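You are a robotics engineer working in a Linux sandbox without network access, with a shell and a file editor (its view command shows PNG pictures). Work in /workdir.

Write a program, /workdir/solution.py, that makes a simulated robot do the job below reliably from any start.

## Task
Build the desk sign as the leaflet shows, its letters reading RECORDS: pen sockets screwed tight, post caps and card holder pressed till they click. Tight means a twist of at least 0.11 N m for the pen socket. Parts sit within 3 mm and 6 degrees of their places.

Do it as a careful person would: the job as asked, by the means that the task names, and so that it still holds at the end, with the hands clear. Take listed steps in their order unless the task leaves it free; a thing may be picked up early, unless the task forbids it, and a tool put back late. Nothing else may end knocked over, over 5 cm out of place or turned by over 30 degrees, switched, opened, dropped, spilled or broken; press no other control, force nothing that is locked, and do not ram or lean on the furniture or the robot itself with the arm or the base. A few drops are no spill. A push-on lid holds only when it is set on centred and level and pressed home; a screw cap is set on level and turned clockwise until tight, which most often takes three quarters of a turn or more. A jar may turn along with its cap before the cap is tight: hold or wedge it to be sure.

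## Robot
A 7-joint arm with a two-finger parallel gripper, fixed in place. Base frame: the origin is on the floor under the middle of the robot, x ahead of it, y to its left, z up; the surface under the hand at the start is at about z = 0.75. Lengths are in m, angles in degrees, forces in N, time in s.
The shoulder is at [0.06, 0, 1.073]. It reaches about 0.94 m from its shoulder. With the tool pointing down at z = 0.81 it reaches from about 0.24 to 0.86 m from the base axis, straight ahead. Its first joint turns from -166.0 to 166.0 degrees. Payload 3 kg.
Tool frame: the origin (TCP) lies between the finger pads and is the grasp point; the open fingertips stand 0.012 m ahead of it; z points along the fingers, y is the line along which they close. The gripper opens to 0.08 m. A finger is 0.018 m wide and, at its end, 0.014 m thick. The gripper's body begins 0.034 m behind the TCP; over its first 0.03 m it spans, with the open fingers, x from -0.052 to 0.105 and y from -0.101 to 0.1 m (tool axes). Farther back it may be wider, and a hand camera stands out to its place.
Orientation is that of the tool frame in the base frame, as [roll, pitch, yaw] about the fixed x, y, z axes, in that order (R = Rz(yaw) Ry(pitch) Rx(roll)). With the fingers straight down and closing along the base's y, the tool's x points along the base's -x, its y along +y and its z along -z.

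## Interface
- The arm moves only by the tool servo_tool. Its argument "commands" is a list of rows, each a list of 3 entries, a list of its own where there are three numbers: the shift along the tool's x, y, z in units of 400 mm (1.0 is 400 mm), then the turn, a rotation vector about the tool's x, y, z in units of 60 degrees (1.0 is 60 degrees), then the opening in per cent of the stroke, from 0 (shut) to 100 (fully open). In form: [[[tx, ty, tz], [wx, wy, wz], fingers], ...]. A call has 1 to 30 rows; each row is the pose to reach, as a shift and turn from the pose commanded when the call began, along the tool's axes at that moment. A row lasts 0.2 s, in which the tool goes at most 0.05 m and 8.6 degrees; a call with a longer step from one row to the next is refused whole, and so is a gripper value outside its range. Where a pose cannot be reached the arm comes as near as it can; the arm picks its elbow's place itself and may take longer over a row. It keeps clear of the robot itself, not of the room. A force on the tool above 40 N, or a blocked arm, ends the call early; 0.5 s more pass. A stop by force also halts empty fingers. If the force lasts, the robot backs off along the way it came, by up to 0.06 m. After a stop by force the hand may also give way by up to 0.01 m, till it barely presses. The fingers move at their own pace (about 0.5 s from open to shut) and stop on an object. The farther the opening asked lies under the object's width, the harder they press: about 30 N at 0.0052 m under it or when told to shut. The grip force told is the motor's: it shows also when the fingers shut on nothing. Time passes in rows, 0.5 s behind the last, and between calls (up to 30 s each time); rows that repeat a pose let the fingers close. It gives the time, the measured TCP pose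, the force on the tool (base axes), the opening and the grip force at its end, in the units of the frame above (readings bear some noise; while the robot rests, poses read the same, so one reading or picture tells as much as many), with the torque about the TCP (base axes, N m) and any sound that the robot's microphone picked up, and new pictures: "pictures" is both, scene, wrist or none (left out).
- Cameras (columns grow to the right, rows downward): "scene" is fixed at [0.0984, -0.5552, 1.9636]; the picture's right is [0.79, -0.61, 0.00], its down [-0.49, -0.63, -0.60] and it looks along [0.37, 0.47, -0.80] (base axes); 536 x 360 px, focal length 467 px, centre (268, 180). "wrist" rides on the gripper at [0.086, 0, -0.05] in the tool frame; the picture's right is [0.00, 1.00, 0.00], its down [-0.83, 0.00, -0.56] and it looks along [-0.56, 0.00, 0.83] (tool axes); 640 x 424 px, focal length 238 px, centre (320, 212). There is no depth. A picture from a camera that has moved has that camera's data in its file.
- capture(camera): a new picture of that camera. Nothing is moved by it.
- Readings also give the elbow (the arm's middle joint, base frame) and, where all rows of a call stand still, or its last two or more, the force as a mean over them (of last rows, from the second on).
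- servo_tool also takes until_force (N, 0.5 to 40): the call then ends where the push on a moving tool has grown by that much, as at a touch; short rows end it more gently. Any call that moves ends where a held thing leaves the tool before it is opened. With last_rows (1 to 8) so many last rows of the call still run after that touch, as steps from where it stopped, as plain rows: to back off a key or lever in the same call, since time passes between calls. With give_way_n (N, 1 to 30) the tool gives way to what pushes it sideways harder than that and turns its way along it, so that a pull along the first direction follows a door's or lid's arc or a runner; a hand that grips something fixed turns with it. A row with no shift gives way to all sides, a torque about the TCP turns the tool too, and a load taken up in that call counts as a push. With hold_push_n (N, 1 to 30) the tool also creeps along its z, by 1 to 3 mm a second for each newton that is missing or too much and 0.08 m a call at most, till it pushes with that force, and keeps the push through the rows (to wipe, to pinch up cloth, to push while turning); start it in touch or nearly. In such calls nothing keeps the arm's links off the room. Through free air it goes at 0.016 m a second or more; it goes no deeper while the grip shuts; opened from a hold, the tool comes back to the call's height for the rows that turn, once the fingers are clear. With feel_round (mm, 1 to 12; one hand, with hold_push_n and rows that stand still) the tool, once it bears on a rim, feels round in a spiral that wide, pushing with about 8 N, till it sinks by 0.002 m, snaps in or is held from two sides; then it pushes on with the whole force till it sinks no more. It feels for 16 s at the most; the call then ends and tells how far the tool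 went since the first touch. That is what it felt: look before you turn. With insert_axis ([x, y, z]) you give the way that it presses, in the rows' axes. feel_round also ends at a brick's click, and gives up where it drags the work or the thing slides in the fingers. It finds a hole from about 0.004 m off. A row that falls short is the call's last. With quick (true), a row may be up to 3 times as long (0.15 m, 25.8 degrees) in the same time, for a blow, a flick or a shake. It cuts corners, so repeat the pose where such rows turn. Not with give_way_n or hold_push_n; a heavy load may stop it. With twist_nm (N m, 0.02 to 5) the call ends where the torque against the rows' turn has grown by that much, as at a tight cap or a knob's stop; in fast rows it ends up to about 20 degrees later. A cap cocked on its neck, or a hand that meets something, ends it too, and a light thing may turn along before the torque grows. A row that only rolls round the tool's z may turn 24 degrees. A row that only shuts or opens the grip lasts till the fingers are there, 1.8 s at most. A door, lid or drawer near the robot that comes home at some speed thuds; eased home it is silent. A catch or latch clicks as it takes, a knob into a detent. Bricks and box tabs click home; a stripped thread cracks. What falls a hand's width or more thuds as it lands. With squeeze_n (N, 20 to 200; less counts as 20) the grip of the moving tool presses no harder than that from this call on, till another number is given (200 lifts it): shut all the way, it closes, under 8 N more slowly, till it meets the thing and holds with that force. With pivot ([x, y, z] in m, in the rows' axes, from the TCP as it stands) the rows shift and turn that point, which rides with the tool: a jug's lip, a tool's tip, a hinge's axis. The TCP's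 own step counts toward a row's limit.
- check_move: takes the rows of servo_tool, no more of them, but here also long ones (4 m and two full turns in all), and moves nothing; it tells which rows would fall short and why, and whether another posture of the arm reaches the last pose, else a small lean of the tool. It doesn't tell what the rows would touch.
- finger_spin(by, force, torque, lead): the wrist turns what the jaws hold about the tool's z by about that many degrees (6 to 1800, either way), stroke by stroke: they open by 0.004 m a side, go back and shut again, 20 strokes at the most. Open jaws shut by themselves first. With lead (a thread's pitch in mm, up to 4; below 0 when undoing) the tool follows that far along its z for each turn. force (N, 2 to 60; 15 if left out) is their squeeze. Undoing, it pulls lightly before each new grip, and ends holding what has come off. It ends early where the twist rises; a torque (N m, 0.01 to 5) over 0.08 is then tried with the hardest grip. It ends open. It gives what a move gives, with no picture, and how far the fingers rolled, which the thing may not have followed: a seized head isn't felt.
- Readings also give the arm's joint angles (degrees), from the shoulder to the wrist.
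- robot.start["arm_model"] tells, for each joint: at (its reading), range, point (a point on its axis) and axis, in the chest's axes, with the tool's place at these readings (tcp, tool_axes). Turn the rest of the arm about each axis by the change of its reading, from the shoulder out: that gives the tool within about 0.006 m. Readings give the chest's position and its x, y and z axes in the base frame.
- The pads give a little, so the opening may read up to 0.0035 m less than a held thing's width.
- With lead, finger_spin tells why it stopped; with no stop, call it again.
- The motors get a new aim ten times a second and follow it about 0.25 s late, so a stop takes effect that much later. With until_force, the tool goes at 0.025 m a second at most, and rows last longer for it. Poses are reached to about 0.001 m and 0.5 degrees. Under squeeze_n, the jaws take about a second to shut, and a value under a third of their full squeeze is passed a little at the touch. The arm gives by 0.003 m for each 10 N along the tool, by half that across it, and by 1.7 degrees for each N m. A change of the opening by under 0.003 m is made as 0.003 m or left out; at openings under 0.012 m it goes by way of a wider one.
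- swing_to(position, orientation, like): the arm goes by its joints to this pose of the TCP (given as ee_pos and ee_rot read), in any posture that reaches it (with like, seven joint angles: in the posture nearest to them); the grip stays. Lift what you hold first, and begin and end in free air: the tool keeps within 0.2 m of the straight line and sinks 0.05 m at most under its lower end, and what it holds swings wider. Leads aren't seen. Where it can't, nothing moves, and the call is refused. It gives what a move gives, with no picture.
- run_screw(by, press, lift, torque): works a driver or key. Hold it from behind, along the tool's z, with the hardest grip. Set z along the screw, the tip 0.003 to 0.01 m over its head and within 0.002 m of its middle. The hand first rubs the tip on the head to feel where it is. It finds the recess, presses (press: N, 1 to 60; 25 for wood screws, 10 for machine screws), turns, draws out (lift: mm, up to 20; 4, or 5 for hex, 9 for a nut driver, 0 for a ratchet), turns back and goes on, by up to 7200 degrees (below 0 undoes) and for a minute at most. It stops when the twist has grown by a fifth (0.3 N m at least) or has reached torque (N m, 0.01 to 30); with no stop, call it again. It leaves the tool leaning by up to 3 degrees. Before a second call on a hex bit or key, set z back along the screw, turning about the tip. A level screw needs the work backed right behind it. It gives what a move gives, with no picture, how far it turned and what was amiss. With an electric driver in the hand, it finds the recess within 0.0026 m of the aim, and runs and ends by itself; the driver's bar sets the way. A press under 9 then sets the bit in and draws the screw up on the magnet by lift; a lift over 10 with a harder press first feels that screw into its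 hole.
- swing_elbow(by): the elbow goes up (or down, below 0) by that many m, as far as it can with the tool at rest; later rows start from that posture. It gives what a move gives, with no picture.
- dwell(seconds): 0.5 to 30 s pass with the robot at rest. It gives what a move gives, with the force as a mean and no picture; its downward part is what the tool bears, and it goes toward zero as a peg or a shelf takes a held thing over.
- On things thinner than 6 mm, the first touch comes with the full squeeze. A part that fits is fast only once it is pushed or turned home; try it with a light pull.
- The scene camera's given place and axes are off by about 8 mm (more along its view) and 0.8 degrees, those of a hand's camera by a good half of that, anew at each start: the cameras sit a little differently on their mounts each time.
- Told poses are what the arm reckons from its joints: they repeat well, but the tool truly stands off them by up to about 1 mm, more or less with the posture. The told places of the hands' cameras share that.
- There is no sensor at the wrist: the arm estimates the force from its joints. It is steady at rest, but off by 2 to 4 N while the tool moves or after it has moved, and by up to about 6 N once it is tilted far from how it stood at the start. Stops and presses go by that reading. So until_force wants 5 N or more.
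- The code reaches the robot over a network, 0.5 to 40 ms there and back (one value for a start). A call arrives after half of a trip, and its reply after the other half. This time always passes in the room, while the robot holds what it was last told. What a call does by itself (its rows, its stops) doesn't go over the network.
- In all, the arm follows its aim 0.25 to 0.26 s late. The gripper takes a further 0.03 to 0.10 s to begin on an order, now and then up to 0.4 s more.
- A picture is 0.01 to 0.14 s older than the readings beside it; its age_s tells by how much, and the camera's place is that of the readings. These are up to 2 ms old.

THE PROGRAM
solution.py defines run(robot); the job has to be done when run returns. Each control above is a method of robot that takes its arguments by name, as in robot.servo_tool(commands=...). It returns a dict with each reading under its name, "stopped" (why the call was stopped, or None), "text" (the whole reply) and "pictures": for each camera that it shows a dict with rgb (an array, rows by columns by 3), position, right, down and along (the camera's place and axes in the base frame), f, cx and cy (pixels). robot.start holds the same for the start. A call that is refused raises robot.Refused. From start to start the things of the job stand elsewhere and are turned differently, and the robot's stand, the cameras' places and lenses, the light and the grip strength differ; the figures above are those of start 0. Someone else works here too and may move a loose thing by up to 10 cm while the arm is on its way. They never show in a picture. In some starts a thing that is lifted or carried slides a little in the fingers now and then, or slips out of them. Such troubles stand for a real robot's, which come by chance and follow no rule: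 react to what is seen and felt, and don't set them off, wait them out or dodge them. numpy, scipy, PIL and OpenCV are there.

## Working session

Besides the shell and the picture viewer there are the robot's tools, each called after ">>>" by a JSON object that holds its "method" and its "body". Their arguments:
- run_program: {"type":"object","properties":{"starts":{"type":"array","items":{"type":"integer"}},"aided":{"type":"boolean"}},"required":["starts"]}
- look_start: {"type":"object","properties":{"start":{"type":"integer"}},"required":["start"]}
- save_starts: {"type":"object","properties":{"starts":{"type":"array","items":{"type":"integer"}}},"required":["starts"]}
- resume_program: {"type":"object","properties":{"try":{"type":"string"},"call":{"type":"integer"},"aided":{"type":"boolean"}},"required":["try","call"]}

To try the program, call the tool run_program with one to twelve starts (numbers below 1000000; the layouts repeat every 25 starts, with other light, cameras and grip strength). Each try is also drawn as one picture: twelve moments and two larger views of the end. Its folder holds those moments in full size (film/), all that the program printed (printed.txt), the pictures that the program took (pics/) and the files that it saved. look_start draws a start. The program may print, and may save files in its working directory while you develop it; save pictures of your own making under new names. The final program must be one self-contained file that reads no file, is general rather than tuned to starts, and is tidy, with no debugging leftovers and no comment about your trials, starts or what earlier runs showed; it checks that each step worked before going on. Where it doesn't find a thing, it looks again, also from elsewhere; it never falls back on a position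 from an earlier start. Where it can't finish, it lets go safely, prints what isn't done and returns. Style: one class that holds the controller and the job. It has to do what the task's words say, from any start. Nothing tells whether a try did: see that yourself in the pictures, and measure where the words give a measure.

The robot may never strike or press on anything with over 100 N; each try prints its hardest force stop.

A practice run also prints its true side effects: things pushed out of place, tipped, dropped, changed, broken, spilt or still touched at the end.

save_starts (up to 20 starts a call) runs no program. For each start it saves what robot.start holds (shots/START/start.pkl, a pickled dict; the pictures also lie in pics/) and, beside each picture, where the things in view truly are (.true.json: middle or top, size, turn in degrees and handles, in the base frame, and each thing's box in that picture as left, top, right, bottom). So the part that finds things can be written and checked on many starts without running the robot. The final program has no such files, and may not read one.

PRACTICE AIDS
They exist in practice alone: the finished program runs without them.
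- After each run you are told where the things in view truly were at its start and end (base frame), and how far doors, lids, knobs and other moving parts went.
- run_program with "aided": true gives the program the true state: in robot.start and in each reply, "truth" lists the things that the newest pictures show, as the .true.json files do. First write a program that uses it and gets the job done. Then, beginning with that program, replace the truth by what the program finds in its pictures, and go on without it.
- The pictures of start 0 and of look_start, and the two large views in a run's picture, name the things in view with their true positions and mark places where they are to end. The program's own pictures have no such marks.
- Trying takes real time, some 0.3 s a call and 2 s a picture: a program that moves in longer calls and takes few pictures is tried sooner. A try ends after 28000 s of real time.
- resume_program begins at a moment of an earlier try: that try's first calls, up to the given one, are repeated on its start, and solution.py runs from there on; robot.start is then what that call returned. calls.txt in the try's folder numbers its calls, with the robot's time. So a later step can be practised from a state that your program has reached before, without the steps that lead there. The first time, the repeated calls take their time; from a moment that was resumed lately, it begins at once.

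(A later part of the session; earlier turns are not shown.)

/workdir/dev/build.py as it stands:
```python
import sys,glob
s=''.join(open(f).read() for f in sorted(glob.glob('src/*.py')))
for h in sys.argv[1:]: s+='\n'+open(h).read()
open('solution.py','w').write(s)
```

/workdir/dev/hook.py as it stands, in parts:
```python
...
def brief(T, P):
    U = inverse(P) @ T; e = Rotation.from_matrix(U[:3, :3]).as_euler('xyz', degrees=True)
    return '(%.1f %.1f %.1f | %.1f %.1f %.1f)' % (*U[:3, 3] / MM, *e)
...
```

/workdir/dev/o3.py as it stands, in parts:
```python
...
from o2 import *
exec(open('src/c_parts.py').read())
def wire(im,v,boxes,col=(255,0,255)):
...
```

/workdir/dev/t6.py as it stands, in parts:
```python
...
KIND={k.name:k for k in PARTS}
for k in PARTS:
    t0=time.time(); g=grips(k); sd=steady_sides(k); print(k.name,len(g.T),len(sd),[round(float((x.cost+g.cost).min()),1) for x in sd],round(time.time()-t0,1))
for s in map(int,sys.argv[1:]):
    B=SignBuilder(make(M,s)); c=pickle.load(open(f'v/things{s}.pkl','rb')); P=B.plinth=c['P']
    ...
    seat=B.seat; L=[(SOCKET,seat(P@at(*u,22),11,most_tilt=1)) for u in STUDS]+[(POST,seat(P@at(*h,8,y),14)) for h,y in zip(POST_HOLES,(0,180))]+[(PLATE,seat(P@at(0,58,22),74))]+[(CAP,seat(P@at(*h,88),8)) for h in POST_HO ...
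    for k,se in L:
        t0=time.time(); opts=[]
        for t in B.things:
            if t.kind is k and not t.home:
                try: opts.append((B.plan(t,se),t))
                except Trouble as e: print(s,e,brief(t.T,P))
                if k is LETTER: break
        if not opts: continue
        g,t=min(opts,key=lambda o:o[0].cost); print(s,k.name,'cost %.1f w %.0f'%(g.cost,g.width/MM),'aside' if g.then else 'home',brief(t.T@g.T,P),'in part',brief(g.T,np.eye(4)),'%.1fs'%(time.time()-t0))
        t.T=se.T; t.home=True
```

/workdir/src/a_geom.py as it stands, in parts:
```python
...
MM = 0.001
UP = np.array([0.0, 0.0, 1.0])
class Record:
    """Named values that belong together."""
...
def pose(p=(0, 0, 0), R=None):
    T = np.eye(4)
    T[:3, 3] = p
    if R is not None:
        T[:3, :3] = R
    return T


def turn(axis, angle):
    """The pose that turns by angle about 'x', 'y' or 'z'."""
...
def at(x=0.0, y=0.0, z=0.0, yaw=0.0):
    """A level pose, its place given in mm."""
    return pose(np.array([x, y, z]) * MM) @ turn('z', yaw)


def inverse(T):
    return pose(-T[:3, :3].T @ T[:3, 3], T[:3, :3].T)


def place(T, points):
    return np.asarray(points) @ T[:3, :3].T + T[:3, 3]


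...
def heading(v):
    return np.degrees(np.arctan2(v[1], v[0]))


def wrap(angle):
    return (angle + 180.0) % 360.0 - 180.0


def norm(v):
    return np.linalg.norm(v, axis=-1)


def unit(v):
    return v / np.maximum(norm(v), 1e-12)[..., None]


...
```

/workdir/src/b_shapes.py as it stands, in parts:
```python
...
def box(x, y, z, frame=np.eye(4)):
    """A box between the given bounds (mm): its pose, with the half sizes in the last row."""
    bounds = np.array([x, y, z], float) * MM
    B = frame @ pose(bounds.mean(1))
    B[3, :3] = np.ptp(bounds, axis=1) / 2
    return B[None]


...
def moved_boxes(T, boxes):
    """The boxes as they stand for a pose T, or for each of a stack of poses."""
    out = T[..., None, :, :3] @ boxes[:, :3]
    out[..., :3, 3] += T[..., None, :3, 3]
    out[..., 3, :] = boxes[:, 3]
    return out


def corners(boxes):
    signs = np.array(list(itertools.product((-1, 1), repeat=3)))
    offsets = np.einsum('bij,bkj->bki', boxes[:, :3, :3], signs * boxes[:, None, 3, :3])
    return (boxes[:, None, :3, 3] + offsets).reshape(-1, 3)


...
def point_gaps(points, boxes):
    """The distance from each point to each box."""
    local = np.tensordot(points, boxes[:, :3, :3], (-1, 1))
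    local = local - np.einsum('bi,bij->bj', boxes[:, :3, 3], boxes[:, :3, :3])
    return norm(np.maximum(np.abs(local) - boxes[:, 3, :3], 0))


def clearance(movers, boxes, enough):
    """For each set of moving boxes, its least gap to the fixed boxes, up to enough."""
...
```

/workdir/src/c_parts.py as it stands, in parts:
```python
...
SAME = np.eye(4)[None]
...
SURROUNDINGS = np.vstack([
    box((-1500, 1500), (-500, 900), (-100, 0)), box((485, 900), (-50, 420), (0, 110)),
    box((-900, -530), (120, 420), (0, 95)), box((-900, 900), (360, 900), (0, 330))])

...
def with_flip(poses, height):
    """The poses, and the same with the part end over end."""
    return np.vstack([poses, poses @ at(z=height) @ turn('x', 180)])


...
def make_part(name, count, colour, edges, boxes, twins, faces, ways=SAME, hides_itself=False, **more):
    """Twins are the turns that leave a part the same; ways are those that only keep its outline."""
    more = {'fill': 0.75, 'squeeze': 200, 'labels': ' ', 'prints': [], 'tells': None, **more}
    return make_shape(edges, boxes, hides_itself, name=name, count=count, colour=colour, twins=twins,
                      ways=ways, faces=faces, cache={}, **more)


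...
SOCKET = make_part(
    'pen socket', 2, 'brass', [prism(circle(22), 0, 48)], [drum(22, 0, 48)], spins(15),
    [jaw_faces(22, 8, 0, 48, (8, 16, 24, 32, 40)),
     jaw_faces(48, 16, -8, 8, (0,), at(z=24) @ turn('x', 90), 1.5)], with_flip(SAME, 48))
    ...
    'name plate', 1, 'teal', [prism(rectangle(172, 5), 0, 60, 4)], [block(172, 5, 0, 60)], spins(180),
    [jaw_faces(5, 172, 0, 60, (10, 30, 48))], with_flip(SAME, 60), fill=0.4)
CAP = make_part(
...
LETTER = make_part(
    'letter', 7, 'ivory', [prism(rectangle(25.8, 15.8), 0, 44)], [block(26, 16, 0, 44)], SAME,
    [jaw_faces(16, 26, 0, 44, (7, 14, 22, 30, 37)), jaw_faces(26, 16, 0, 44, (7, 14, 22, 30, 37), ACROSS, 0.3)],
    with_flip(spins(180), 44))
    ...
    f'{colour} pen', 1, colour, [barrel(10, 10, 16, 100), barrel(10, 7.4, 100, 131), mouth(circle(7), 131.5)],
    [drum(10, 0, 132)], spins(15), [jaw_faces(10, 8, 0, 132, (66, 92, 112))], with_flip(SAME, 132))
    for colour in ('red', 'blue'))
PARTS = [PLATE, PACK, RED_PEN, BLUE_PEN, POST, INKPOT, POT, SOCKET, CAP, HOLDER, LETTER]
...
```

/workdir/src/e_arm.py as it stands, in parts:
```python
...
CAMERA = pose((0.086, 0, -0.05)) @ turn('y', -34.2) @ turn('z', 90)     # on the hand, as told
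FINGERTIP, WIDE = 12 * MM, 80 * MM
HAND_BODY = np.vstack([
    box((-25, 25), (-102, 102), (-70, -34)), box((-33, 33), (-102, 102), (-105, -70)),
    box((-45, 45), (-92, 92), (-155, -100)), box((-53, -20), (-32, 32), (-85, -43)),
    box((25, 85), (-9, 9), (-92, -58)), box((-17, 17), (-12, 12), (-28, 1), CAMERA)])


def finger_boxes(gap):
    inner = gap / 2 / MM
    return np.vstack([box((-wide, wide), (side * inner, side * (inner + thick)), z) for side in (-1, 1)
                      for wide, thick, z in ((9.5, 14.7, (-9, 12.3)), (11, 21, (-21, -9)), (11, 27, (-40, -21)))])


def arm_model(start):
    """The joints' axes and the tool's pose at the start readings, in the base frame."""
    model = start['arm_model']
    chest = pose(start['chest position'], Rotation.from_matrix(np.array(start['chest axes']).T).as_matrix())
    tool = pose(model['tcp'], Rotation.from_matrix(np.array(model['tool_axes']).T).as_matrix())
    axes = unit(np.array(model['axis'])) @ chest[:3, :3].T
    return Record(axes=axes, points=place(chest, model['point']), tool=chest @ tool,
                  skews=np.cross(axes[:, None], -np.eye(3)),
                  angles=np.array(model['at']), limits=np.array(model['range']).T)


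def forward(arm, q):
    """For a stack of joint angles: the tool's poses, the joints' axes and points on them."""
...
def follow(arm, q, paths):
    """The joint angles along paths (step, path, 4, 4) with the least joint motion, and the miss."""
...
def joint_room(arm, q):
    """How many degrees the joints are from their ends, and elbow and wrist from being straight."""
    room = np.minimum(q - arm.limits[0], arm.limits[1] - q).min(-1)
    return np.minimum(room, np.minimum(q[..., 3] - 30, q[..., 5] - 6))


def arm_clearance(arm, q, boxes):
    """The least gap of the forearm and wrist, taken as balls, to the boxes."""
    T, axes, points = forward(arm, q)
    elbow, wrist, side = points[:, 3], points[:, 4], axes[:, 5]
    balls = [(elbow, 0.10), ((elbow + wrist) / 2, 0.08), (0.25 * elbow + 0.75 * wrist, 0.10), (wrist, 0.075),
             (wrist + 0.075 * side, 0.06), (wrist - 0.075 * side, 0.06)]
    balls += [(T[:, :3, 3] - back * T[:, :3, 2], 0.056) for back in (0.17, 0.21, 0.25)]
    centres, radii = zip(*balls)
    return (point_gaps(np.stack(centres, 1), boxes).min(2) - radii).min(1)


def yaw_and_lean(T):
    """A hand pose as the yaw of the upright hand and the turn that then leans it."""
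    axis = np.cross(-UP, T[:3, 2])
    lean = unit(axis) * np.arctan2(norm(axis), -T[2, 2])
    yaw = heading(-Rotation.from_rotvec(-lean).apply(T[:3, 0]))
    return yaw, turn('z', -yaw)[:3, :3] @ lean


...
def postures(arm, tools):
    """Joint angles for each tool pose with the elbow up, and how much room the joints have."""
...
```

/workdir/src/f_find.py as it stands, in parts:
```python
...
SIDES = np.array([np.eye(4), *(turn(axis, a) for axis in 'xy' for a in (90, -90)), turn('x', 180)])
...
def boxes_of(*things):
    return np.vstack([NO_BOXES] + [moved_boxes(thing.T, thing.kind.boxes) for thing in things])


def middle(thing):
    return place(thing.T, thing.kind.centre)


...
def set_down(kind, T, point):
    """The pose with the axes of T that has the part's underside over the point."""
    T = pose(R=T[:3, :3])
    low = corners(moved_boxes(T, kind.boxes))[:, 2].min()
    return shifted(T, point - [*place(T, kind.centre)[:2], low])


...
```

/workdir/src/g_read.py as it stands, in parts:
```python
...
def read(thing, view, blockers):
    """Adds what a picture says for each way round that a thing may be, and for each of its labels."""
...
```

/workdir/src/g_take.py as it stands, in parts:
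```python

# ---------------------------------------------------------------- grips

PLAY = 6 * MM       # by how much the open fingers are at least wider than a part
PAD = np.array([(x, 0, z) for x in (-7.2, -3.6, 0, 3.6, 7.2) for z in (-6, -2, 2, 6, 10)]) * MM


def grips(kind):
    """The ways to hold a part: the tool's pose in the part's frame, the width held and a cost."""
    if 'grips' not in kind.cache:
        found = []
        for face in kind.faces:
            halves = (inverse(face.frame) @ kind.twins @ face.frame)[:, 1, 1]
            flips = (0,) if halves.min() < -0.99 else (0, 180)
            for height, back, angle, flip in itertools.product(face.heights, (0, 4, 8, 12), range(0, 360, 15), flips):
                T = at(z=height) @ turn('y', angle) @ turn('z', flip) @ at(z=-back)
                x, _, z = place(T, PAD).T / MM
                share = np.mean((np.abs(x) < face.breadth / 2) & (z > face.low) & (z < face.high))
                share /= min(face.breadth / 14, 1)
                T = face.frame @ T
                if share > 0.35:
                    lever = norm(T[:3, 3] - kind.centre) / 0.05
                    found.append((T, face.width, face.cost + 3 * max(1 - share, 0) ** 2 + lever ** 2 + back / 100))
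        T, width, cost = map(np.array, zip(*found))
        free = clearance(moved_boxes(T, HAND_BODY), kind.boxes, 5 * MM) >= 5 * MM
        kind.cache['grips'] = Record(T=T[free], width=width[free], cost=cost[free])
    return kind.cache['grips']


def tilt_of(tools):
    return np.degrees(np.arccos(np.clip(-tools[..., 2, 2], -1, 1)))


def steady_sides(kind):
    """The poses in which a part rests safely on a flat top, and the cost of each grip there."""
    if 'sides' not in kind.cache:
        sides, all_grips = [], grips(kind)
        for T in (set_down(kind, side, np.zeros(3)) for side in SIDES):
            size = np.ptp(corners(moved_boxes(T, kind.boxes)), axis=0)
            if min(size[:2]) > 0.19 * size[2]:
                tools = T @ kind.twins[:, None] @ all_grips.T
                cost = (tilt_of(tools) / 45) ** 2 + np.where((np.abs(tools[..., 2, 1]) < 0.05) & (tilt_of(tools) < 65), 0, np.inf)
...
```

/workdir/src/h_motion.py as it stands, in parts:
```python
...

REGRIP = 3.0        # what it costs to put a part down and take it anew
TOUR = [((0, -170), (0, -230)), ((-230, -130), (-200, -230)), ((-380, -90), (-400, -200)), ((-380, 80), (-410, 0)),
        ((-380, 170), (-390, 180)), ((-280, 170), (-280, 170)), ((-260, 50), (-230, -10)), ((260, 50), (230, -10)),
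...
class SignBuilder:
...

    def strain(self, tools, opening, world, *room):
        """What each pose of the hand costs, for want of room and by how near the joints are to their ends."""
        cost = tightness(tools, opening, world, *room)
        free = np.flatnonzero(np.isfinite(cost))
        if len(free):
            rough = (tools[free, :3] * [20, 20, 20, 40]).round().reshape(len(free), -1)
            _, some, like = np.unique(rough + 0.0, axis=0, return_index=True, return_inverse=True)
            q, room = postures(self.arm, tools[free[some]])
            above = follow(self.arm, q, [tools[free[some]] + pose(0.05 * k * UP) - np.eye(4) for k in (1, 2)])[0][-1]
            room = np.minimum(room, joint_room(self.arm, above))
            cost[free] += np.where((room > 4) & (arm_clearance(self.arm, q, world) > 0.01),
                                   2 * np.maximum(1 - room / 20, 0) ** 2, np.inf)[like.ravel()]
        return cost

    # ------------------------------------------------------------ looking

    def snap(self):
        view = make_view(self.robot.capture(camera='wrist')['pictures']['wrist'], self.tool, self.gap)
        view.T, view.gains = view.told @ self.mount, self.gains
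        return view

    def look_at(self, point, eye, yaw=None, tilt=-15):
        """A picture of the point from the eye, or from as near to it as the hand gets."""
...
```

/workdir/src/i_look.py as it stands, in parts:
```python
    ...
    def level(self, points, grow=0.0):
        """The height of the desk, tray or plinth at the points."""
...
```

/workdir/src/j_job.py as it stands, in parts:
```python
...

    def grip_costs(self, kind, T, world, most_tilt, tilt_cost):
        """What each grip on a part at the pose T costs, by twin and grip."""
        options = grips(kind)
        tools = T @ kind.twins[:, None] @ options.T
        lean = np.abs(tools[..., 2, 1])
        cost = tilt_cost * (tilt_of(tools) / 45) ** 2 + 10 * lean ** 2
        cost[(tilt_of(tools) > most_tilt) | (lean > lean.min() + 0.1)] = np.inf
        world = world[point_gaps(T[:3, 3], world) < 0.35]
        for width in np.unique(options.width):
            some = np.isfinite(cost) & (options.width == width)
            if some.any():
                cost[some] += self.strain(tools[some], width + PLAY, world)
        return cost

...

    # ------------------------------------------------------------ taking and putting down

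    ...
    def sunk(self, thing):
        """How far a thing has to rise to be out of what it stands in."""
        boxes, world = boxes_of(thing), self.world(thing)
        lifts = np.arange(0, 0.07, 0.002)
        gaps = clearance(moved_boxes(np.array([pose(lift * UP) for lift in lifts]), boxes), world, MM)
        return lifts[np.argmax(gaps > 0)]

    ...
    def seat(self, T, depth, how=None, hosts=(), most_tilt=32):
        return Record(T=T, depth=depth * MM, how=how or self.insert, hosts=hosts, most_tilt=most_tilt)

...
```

View /workdir/v/a.png

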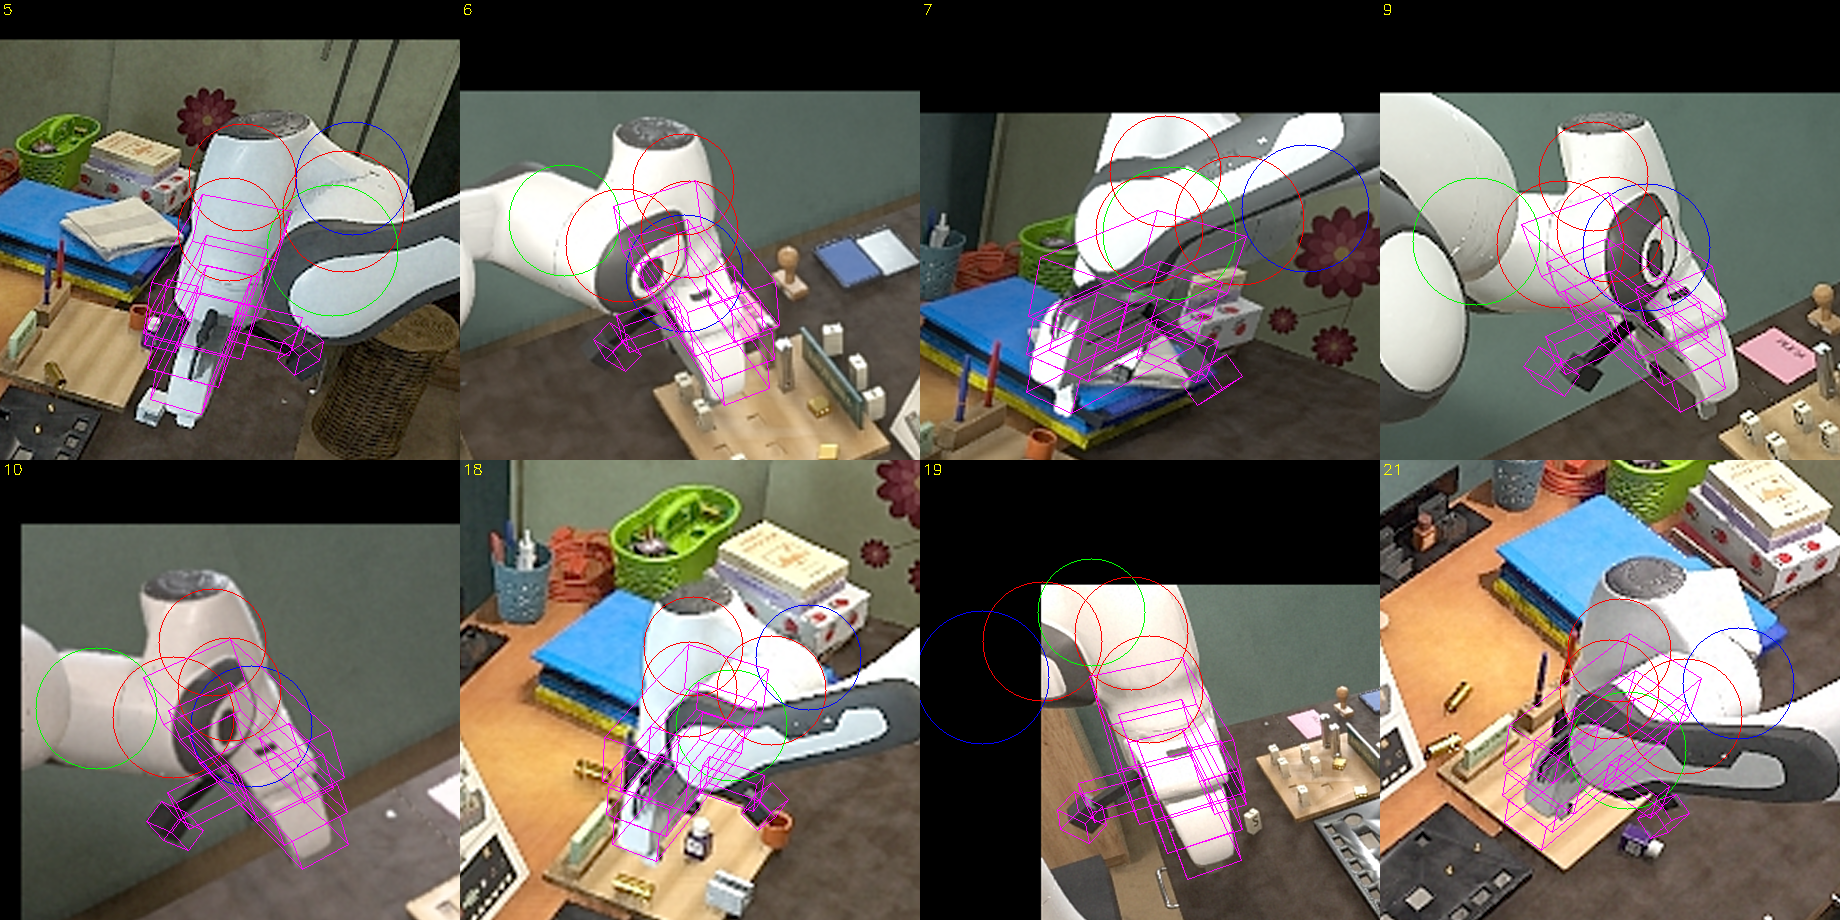

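```bash
cd /workdir; python - <<'E'
s=open('src/b_shapes.py').read()
s=s.replace('''    out = T[..., None, :, :3] @ boxes[:, :3]
    out[..., :3, 3] += T[..., None, :3, 3]
    out[..., 3, :] = boxes[:, 3]
''','''    out = T[..., None, :, :3] @ boxes[..., :3, :]
    out[..., :3, 3] += T[..., None, :3, 3]
    out[..., 3, :] = boxes[..., 3, :]
''')
open('src/b_shapes.py','w').write(s)

s=open('src/e_arm.py').read()
a=s.index('HAND_BODY ='); b=s.index('def arm_model')
s=s[:a]+'''HAND_BODY = np.vstack([
    box((-22, 22), (-102, 102), (-50, -34)), box((-27, 27), (-102, 102), (-70, -50)),
    box((-33, 33), (-102, 102), (-105, -70)), box((-45, 45), (-92, 92), (-155, -100)),
    box((-53, -20), (-32, 32), (-85, -43)), box((25, 85), (-9, 9), (-92, -58)), box((-17, 17), (-12, 12), (-28, 1), CAMERA)])
SHUT_FINGERS = np.vstack([box((-wide, wide), (0, side * thick), z) for side in (-1, 1)
                          for wide, thick, z in ((9.5, 14.7, (-9, 12.3)), (11, 21, (-21, -9)), (11, 27, (-40, -21)))])


def finger_boxes(gap):
    """The fingers at an opening, or at each of a list of openings."""
    boxes = np.tile(SHUT_FINGERS, np.shape(gap) + (1, 1, 1))
    boxes[..., 1, 3] += np.multiply.outer(gap, np.sign(SHUT_FINGERS[:, 1, 3])) / 2
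    return boxes


'''+s[b:]
a=s.index('def arm_clearance'); b=s.index('def yaw_and_lean')
s=s[:a]+'''def arm_clearance(arm, q, boxes):
    """The least gap of the forearm and wrist, taken as balls, to the boxes."""
    T, axes, points = forward(arm, q)
    elbow, wrist, along, side = points[:, 3], points[:, 4], axes[:, 4], axes[:, 5]
    housing = [T[:, :3, 3] - back * T[:, :3, 2] for back in (0.16, 0.19, 0.22, 0.245)]
    balls = [(elbow, 0.10), (wrist - 0.33 * along, 0.08), (wrist - 0.25 * along, 0.07), (wrist, 0.058),
             ((wrist + housing[1]) / 2, 0.06)] + [(centre, 0.052) for centre in housing]
    balls += [(wrist + 0.072 * side - back * along, 0.058) for back in (0, 0.06, 0.12, 0.18)]
    centres, radii = zip(*balls)
    return (point_gaps(np.stack(centres, 1), boxes).min(2) - radii).min(1)


'''+s[b:]
open('src/e_arm.py','w').write(s)

s=open('src/c_parts.py').read()
s=s.replace('''box((485, 900), (-50, 420), (0, 110)),
    box((-900, -530), (120, 420), (0, 95)), box''','''box((0, 400), (0, 470), (0, 110), at(494, -55, 0, -5)),
    box((-900, -533), (150, 420), (0, 90)), box''')
s=s.replace("'squeeze': 200,","'squeeze': 200, 'bother': 6,")
s=s.replace("with_flip(SAME, 60), fill=0.4)","with_flip(SAME, 60), fill=0.4, bother=np.inf)")
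s=s.replace("with_flip(SAME, 132))","with_flip(SAME, 132), bother=10)")
open('src/c_parts.py','w').write(s)

open('src/g_take.py','w').write('''
# ---------------------------------------------------------------- grips

PLAY = 6 * MM       # by how much the open fingers are at least wider than a part
REGRIP = 3.0        # what it costs to put a part down and take it anew
PAD = np.array([(x, 0, z) for x in (-7.2, -3.6, 0, 3.6, 7.2) for z in (-6, -2, 2, 6, 10)]) * MM


def grips(kind):
    """The ways to hold a part: the tool's poses in its frame (by twin and grip), widths and costs."""
    if 'grips' not in kind.cache:
        found = []
        for face in kind.faces:
            halves = (inverse(face.frame) @ kind.twins @ face.frame)[:, 1, 1]
            flips = (0,) if halves.min() < -0.99 else (0, 180)
            for height, back, angle, flip in itertools.product(face.heights, (0, 4, 8, 12), range(0, 360, 15), flips):
                T = at(z=height) @ turn('y', angle) @ turn('z', flip) @ at(z=-back)
                x, _, z = place(T, PAD).T / MM
                touching = (np.abs(x) < face.breadth / 2) & (z > face.low) & (z < face.high)
                share, T = touching.mean() / min(face.breadth / 14, 1), face.frame @ T
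                if share > 0.35:
                    lever = norm(T[:3, 3] - kind.centre) / 0.05
                    cost = face.cost + 3 * max(1 - share, 0) ** 2 + lever ** 2 + back / 100
                    found.append((T, face.width, cost, PAD[touching].mean(0)))
        T, width, cost, touch = map(np.array, zip(*found))
        free = clearance(moved_boxes(T, HAND_BODY), kind.boxes, 5 * MM) >= 5 * MM
        kind.cache['grips'] = Record(T=kind.twins[:, None] @ T[free], width=width[free], cost=cost[free], touch=touch[free])
    return kind.cache['grips']


def tilt_of(tools):
    return np.degrees(np.arccos(np.clip(-tools[..., 2, 2], -1, 1)))


def slant_cost(tools, most_tilt=65, most_lean=0.05):
    """What it costs that the fingers don't point down and don't close level."""
    tilt, lean = tilt_of(tools), np.abs(tools[..., 2, 1])
    return np.where((tilt < most_tilt) & (lean < lean.min() + most_lean), (tilt / 45) ** 2 + 10 * lean ** 2, np.inf)


def way_out(tools):
    """The direction, as near to up as may be, in which the open fingers slide off a part."""
    return unit(UP - tools[..., 2:3, 1] * tools[..., :3, 1])


def tightness(tools, opening, world, wanted=4 * MM, least=0.5 * MM):
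    """What each pose of the hand costs for want of room; where it would touch, there is no end to it."""
    cost, roomy = np.full(len(tools), np.inf), wanted + 11 * MM
    fingers = clearance(moved_boxes(tools, finger_boxes(opening)), world, wanted)
    free = np.flatnonzero(fingers > least)
    body = clearance(moved_boxes(tools[free], HAND_BODY), world, roomy)
    leaning = np.abs(tools[free, 2, 1]) > 0.05
    for back in (0.015, 0.03, 0.05):
        higher = tools[free[leaning]]
        higher[:, :3, 3] += back * way_out(higher)
        body[leaning] = np.minimum(body[leaning], clearance(moved_boxes(higher, HAND_BODY), world, roomy))
    cost[free] = np.where(body > least + MM, 4 * (1 - fingers[free] / wanted) ** 2 + 4 * (1 - body / roomy) ** 2, np.inf)
    return cost


def steady_sides(kind):
    """The poses in which a part rests safely on a flat top, and the cost of each grip there."""
    if 'sides' not in kind.cache:
        kind.cache['sides'] = []
        for T in (set_down(kind, side, np.zeros(3)) for side in SIDES):
            size = np.ptp(corners(moved_boxes(T, kind.boxes)), axis=0)
            if min(size[:2]) > 0.19 * size[2]:
                tools = T @ grips(kind).T
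                cost = slant_cost(tools)
                cost[np.isfinite(cost)] += tightness(tools[np.isfinite(cost)], WIDE / 2, SURROUNDINGS[:1])
                kind.cache['sides'].append(Record(T=T, cost=cost))
    return kind.cache['sides']


def ways_home(kind, seating, direct):
    """For each grip, what it costs from there to the seat, and the rest on the way if one is needed."""
    options = grips(kind)
    to_go, then = seating + options.cost, np.full(len(seating), None)
    for last in (False, False, True):
        before = to_go
        if last and not direct:
            to_go = np.full(len(seating), np.inf)
        for side in steady_sides(kind):
            again = side.cost + before
            total = REGRIP + options.cost + side.cost.min(0) + again.min()
            then[total < to_go] = Record(side=side.T, grip=options.T.reshape(-1, 4, 4)[again.argmin()])
            to_go = np.minimum(to_go, total)
    return to_go, then


def rough_grips(thing, count=15000):
    """Grips that are askew to a loose thing, which turns into them or is caught by its corners.

    Gives the hand's poses, the openings and the costs.
    """
    options, chance = grips(thing.kind), np.random.default_rng(0)
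    tools = thing.T @ options.T
    cost = slant_cost(tools, 65, 0.4) + options.cost
    odds = np.exp(-cost.ravel() / 3)
    twin, grip = np.unravel_index(chance.choice(odds.size, count, p=odds / odds.sum()), cost.shape)
    tools = tools[twin, grip]
    pivot = tools[:, :3, 3] + np.einsum('nij,nj->ni', tools[:, :3, :3], options.touch[grip])
    most = np.maximum(45 - 2.2 * norm((pivot - middle(thing))[:, :2]) / MM, 5)
    skew, tilt, lean, sink = chance.uniform(-1, 1, (4, count, 1))
    skew = np.radians(skew * most[:, None])
    R = (Rotation.from_rotvec(skew * UP) * Rotation.from_rotvec(0.13 * tilt * tools[:, :3, 1] + 0.1 * lean * tools[:, :3, 0]))
    tools[:, :3, 3] = pivot + R.apply(tools[:, :3, 3] - pivot + 2 * MM * sink * tools[:, :3, 2])
    tools[:, :3, :3] = R.as_matrix() @ tools[:, :3, :3]
    skew, foot = np.abs(skew[:, 0]), (22 + 25 * np.sin(np.radians(tilt_of(tools)))) * MM
    whole = 2 * np.abs(np.einsum('nkj,nj->nk', corners(boxes_of(thing)) - tools[:, None, :3, 3], tools[:, :3, 1])).max(1)
    opening = np.minimum(whole, (options.width[grip] + foot * np.sin(skew)) / np.cos(skew)) + PLAY
    some = opening < WIDE
    return tools[some], opening[some], (cost[twin, grip] + (skew / 0.5) ** 2)[some]


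def squared_up(thing):
    """A thing's pose; if it is round and lies, rolled so that two of its faces to grip stand upright."""
    if len(thing.kind.twins) < 24 or abs(thing.T[2, 2]) > 0.97:
        return thing.T
    return thing.T @ turn('z', wrap(24 * heading(thing.T[2, :2])) / 24)
''')

s=open('src/h_motion.py').read()
s=s.replace("REGRIP = 3.0        # what it costs to put a part down and take it anew\n","")
a=s.index('    def strain'); b=s.index('    # ------------------------------------------------------------ looking')
s=s[:a]+'''    def strains(self, tools, opening, world, others, *room):
        """What each pose of the hand costs: in the world and for the joints, then by each of the others."""
        costs = np.zeros((1 + len(others), len(tools)))
        costs[0], opening = tightness(tools, opening, world, *room), np.broadcast_to(opening, len(tools))
        free = np.flatnonzero(np.isfinite(costs[0]))
        if len(free):
            rough = (tools[free, :3] * [20, 20, 20, 100]).round().reshape(len(free), -1)
            _, some, like = np.unique(rough + 0.0, axis=0, return_index=True, return_inverse=True)
            q, spare = postures(self.arm, tools[free[some]])
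            above = follow(self.arm, q, [tools[free[some]] + pose(0.05 * k * UP) - np.eye(4) for k in (1, 2)])[0][-1]
            spare = np.minimum(spare, joint_room(self.arm, above))
            costs[0, free] += np.where(spare > 4, 2 * np.maximum(1 - spare / 20, 0) ** 2, np.inf)[like.ravel()]
            for cost, boxes in zip(costs, [world, *others]):
                cost[free] += np.where(arm_clearance(self.arm, q, boxes) > 8 * MM, 0, np.inf)[like.ravel()]
            for cost, boxes in zip(costs[1:], others):
                cost[free] += tightness(tools[free], opening[free], boxes, *room)
        return costs

    def strain(self, tools, opening, world, *room):
        return self.strains(tools, opening, world, [], *room)[0]

'''+s[b:]
open('src/h_motion.py','w').write(s)

s=open('src/j_job.py').read()
a=s.index('    def grip_costs'); b=s.index('    # ------------------------------------------------------------ taking and')
s=s[:a]+'''    def cheapest(self, thing, tools, openings, costs, may_clear):
        """The best of some poses for taking a thing: its number, its cost and the things in its way."""
        near = [other for other in self.things if may_clear and other is not thing and not other.home
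                and norm(middle(other) - middle(thing)) < 0.3]
        world, bother = self.world(thing, *near), np.array([np.inf] + [other.kind.bother for other in near])[:, None]
        best, order = Record(cost=np.inf), np.argsort(costs)
        for some in np.split(order, range(1000, len(order), 1000)):
            if costs[some[0]] >= best.cost:
                break
            strains = self.strains(tools[some], openings[some], world, [boxes_of(other) for other in near])
            total = costs[some] + np.minimum(strains, bother).sum(0)
            k = total.argmin()
            if total[k] < best.cost:
                best = Record(cost=total[k], number=some[k], T=inverse(thing.T) @ tools[some[k]], opening=openings[some[k]],
                              in_the_way=list(itertools.compress(near, strains[1:, k] > bother[1:, 0])))
        return best

    def plan(self, thing, seat, may_clear=True):
        """The grip to take a thing by, with its next rest unless it can go straight to the seat."""
        kind, options = thing.kind, grips(thing.kind)
        seating = 6 * slant_cost(options.T, seat.most_tilt if seat else 95)
        if seat:
            some, openings = np.isfinite(seating), np.broadcast_to(options.width + PLAY, seating.shape)
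            seating[some] += self.strain(seat.T @ options.T[some], openings[some], self.world(thing))
        to_go, then = ways_home(kind, seating.min(0), bool(seat))
        thing.T = squared_up(thing)
        tools = thing.T @ options.T
        costs = slant_cost(tools, 65, 0.4) + to_go
        best = self.cheapest(thing, tools.reshape(-1, 4, 4), np.tile(options.width + PLAY, len(tools)), costs.ravel(), may_clear)
        if np.isfinite(best.cost):
            best.then, best.rough = then[best.number % len(then)], False
        if best.cost > costs.min() + REGRIP + 1 and self.sunk(thing) < 5 * MM:
            tools, openings, more = rough_grips(thing)
            rough = self.cheapest(thing, tools, openings, costs.min() + REGRIP + more, may_clear)
            if rough.cost < best.cost:
                side = max((side.T for side in steady_sides(kind)), key=lambda T: T[2, :3] @ thing.T[2, :3])
                best, rough.then, rough.rough = rough, Record(side=side, grip=None), True
        return best

'''+s[b:]
open('src/j_job.py','w').write(s)

s=open('dev/t6.py').read()
a=s.index('for k in PARTS:'); b=s.index('for s in map')
s=s[:a]+"import warnings; warnings.simplefilter('ignore')\n"+s[b:]
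a=s.index('    for k,se in L:')
s=s[:a]+'''    for k,se in L:
        t0=time.time(); opts=[(B.plan(t,se),t) for t in B.things if t.kind is k and not t.home and (k is not LETTER or t is [o for o in B.things if o.kind is k and not o.home][0])]
        if not opts: continue
        g,t=min(opts,key=lambda o:o[0].cost); where='%4.0f %4.0f %3.0f'%tuple(place(inverse(P),middle(t))/MM)
        if not np.isfinite(g.cost): print(s,k.name,where,'NO ROOM',brief(t.T,P))
        elif g.rough or g.in_the_way or g.cost>(14 if k is SOCKET else 6):
            print(s,k.name,where,'cost %.1f open %.0f'%(g.cost,g.opening/MM),'rough' if g.rough else 'aside' if g.then else 'home',brief(t.T@g.T,P)[-20:],[o.kind.name for o in g.in_the_way],'%.0fs'%(time.time()-t0),flush=True)
            for j,o in enumerate(g.in_the_way): o.T=set_down(o.kind,o.T if o.kind.size[2]<.1 else SIDES[1],place(P,[.1*len([x for x in B.things if hasattr(x,'parked')])-.05,-.26,0])); o.parked=1
        t.T=se.T; t.home=True
'''
open('dev/t6.py','w').write(s)
E
python dev/build.py dev/hook.py; export OMP_NUM_THREADS=1; (python dev/t6.py 0 1 2 3 4 5 6 7 8 9 10 > v/o1 &  python dev/t6.py 11 13 14 15 17 18 19 20 21 23 24 > v/o2; wait); cat v/o1 v/o2
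```

```text
0 pen socket  311  181  11 cost 12.2 open 58 rough  | -178.1 1.6 -73.7) [] 2s
0 pen socket  284  204  11 cost 14.1 open 59 rough  | -177.9 5.1 -53.3) [] 1s
0 post cap -439  154   5 NO ROOM (-439.7 154.4 -1.4 | 8.7 -7.0 102.6)
1 pen socket  283   46  24 cost 10.5 open 55 rough 7 | 178.7 -7.1 79.8) [] 1s
1 pen socket  281  167  11 cost 11.5 open 49 rough  | 179.2 -1.2 -78.8) [] 0s
1 letter -253  174  12 cost 13.1 open 22 rough 2 | 179.7 -7.7 90.2) [] 0s
2 pen socket  332   34  24 cost 11.8 open 49 rough | -179.8 24.5 -89.8) [] 2s
2 pen socket  313  158  11 NO ROOM (290.5 148.9 11.2 | 90.0 0.0 113.2)
2 post cap -337  145   7 cost 5.0 open 40 rough  | -176.8 6.8 -86.2) [] 0s
3 pen socket  240   42  23 cost 8.5 open 29 rough 2 | 177.3 2.2 -87.9) [] 1s
3 pen socket  330    8  24 cost 10.0 open 57 rough  | 179.4 -6.8 -95.2) [] 1s
4 pen socket  261   23  24 cost 9.4 open 41 rough  | -174.3 5.4 -46.0) [] 1s
4 pen socket  306  206  11 cost 9.5 open 38 rough 0 | 175.3 -3.1 29.2) [] 0s
4 post cap -373  169  12 cost 8.3 open 34 rough  -177.6 19.8 -116.3) [] 0s
5 pen socket  210   19  24 cost 8.4 open 28 rough | 176.2 -5.8 -136.7) [] 1s
5 pen socket  226  175  11 NO ROOM (229.8 150.9 10.6 | 90.0 -0.0 -171.0)
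5 card holder  214 -147  14 cost 14.9 open 57 rough  | 179.9 -3.4 -96.8) [] 0s
6 pen socket  291  193  11 cost 8.5 open 28 rough  | 176.2 -5.8 -61.4) [] 1s
6 inkpot  189  -65  20 cost 11.8 open 29 aside | 169.4 -31.8 172.2) [] 0s
6 clip pot  292   -9  30 cost 16.5 open 42 aside  -180.0 -60.0 136.6) [] 0s
7 pen socket  217   47  24 cost 11.6 open 60 rough 3 | 175.9 -8.6 42.1) [] 2s
7 pen socket  266   58  24 cost 10.7 open 58 rough  | 179.8 10.3 -90.0) [] 1s
7 letter  -46   -6  12 NO ROOM (-67.5 -4.8 11.0 | 85.6 -27.6 89.8)
8 pen socket  351   11  25 cost 8.4 open 28 rough | 176.2 -5.8 -109.7) [] 1s
8 pen socket  311  195  11 cost 14.6 open 60 rough 3 | 174.6 -8.0 78.9) [] 1s
8 card holder  275   -1  30 cost 17.8 open 36 rough  | -176.0 -2.5 29.5) [] 0s
8 clip pot  416  -62  31 cost 15.2 open 42 aside | -180.0 -60.0 93.3) [] 0s
8 letter -352  198  13 cost 10.4 open 24 rough  | -179.8 2.0 -83.4) [] 0s
9 pen socket  309   25  23 cost 10.2 open 28 rough 0 | -174.4 2.8 32.6) [] 1s
9 pen socket  270  204  10 cost 11.4 open 33 rough 4 | -176.2 7.4 31.6) [] 1s
9 post cap -435  160   7 cost 6.4 open 43 rough  | -180.0 8.1 -60.2) [] 0s
9 card holder  217  -51  29 cost 6.1 open 36 aside | -180.0 -0.0 -80.9) [] 0s
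9 clip pot  395  -39  31 cost 16.6 open 43 rough | 179.4 -3.4 -131.7) [] 0s
9 letter -244  175   7 NO ROOM (-249.6 153.3 7.3 | 90.0 -0.0 166.5)
10 pen socket  250  193  11 NO ROOM (263.0 172.6 11.1 | 90.0 0.0 -148.4)
10 inkpot  410   -2  41 cost 5.9 open 46 rough  -176.5 18.8 -139.8) [] 1s
10 letter  -51   -4  13 NO ROOM (-72.3 -1.5 9.4 | 79.2 -35.2 89.9)
11 pen socket  279   15  24 cost 8.5 open 28 rough | 176.2 -5.8 -108.6) [] 1s
11 pen socket  432   68  24 NO ROOM (407.6 67.7 24.5 | 90.0 0.0 91.4)
13 pen socket  305   50  25 cost 10.6 open 34 rough  | 168.7 9.5 -145.7) [] 1s
13 pen socket  231  186  11 NO ROOM (219.4 165.5 11.1 | 90.0 0.0 150.5)
13 inkpot  161 -138  11 cost 10.0 open 37 rough .3 | 176.7 5.4 -1.0) [] 0s
14 pen socket  358   12  24 cost 8.6 open 33 rough  -176.8 -8.3 -112.2) [] 1s
14 pen socket  236   54  23 cost 10.3 open 57 rough 3 | 177.8 -7.6 68.5) [] 1s
15 pen socket  322  204  10 cost 29.7 open 58 rough | -176.6 -37.3 69.7) ['blue pen'] 2s
15 pen socket  223  197  11 NO ROOM (204.6 181.0 10.6 | 90.0 0.0 131.3)
15 blue pen  -50 -260   5 cost 11.0 open 18 rough .3 | 177.3 14.3 3.2) [] 1s
17 pen socket  293  166  10 cost 9.5 open 31 rough | -176.8 -8.3 -82.8) [] 1s
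17 pen socket  385  181  10 cost 26.1 open 32 rough | -166.3 -0.7 -61.8) ['red pen'] 1s
17 post cap -407  157   7 cost 6.8 open 42 rough  | 179.9 -29.1 85.4) [] 1s
17 letter -288  165  21 cost 6.1 open 32 rough | 174.3 15.6 -141.1) [] 0s
17 letter -331  157  21 cost 5.3 open 27 rough  | -174.6 21.1 -4.6) [] 0s
17 red pen  -50 -260   5 cost 10.5 open 22 rough | 179.3 -20.1 -10.3) [] 1s
18 pen socket  220   14  23 cost 8.4 open 29 rough  | 177.7 -4.7 -89.3) [] 1s
18 pen socket  420  179  11 NO ROOM (420.7 154.5 11.0 | 90.0 0.0 -178.5)
18 post cap -330  161   7 cost 4.5 open 39 rough | -179.3 2.1 -111.5) [] 0s
18 letter -426  177   8 cost 12.4 open 35 rough | -177.8 18.4 -60.1) [] 0s
19 pen socket  352   57  24 cost 14.9 open 61 rough  | 177.9 25.3 -75.4) [] 2s
19 pen socket  233  190  11 NO ROOM (209.8 184.7 10.8 | 90.0 0.0 102.3)
19 inkpot  315 -138  15 cost 9.2 open 30 rough  | -177.9 -0.1 53.7) [] 0s
20 pen socket  387  202  11 cost 12.2 open 58 rough  | 174.4 -11.5 60.4) [] 2s
20 pen socket  254  170  11 cost 14.5 open 29 rough  -179.3 -9.0 -174.7) ['card pack'] 1s
21 pen socket  319  211  10 cost 11.8 open 59 rough 1 | 177.6 -9.1 85.2) [] 1s
21 pen socket  235  161  11 NO ROOM (258.2 154.9 10.7 | 90.0 -0.0 -104.3)
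21 inkpot  301 -147  15 cost 9.2 open 31 rough  | 175.3 -2.8 -77.0) [] 0s
23 pen socket  261  174  11 cost 18.1 open 37 rough  | -174.4 6.1 -27.7) ['card pack'] 2s
23 pen socket  296  202  11 NO ROOM (284.4 181.3 10.8 | 90.0 -0.0 151.4)
23 clip pot  405 -147  17 cost 8.0 open 42 rough | -179.7 11.3 -91.4) [] 0s
24 pen socket  419   45  25 cost 12.1 open 32 rough | 179.7 20.6 -135.6) [] 2s
24 pen socket  327  211  11 cost 24.0 open 61 rough  | 176.1 -28.1 78.5) ['blue pen'] 1s
24 letter -325  174   8 cost 13.3 open 34 rough  | 177.6 -23.6 62.9) [] 1s
24 blue pen  -50 -260   5 cost 9.9 open 16 rough  179.6 -18.1 -135.7) [] 1s
```

```bash
cd /workdir; python - <<'E'
from PIL import Image
import glob,numpy as np
f=sorted(glob.glob('runs/004_start0/pics/*_wrist.png'))
ims=[Image.open(f[k]).rotate(180).resize((960,636),Image.LANCZOS) for k in (29,28,23,25)]
W=Image.new('RGB',(1920,1272))
for k,i in enumerate(ims): W.paste(i,(960*(k%2),636*(k//2)))
W.save('v/m.png'); print([f[k] for k in (29,28,23,25)])
E
```

```text
['runs/004_start0/pics/138_wrist.png', 'runs/004_start0/pics/133_wrist.png', 'runs/004_start0/pics/110_wrist.png', 'runs/004_start0/pics/119_wrist.png']
```

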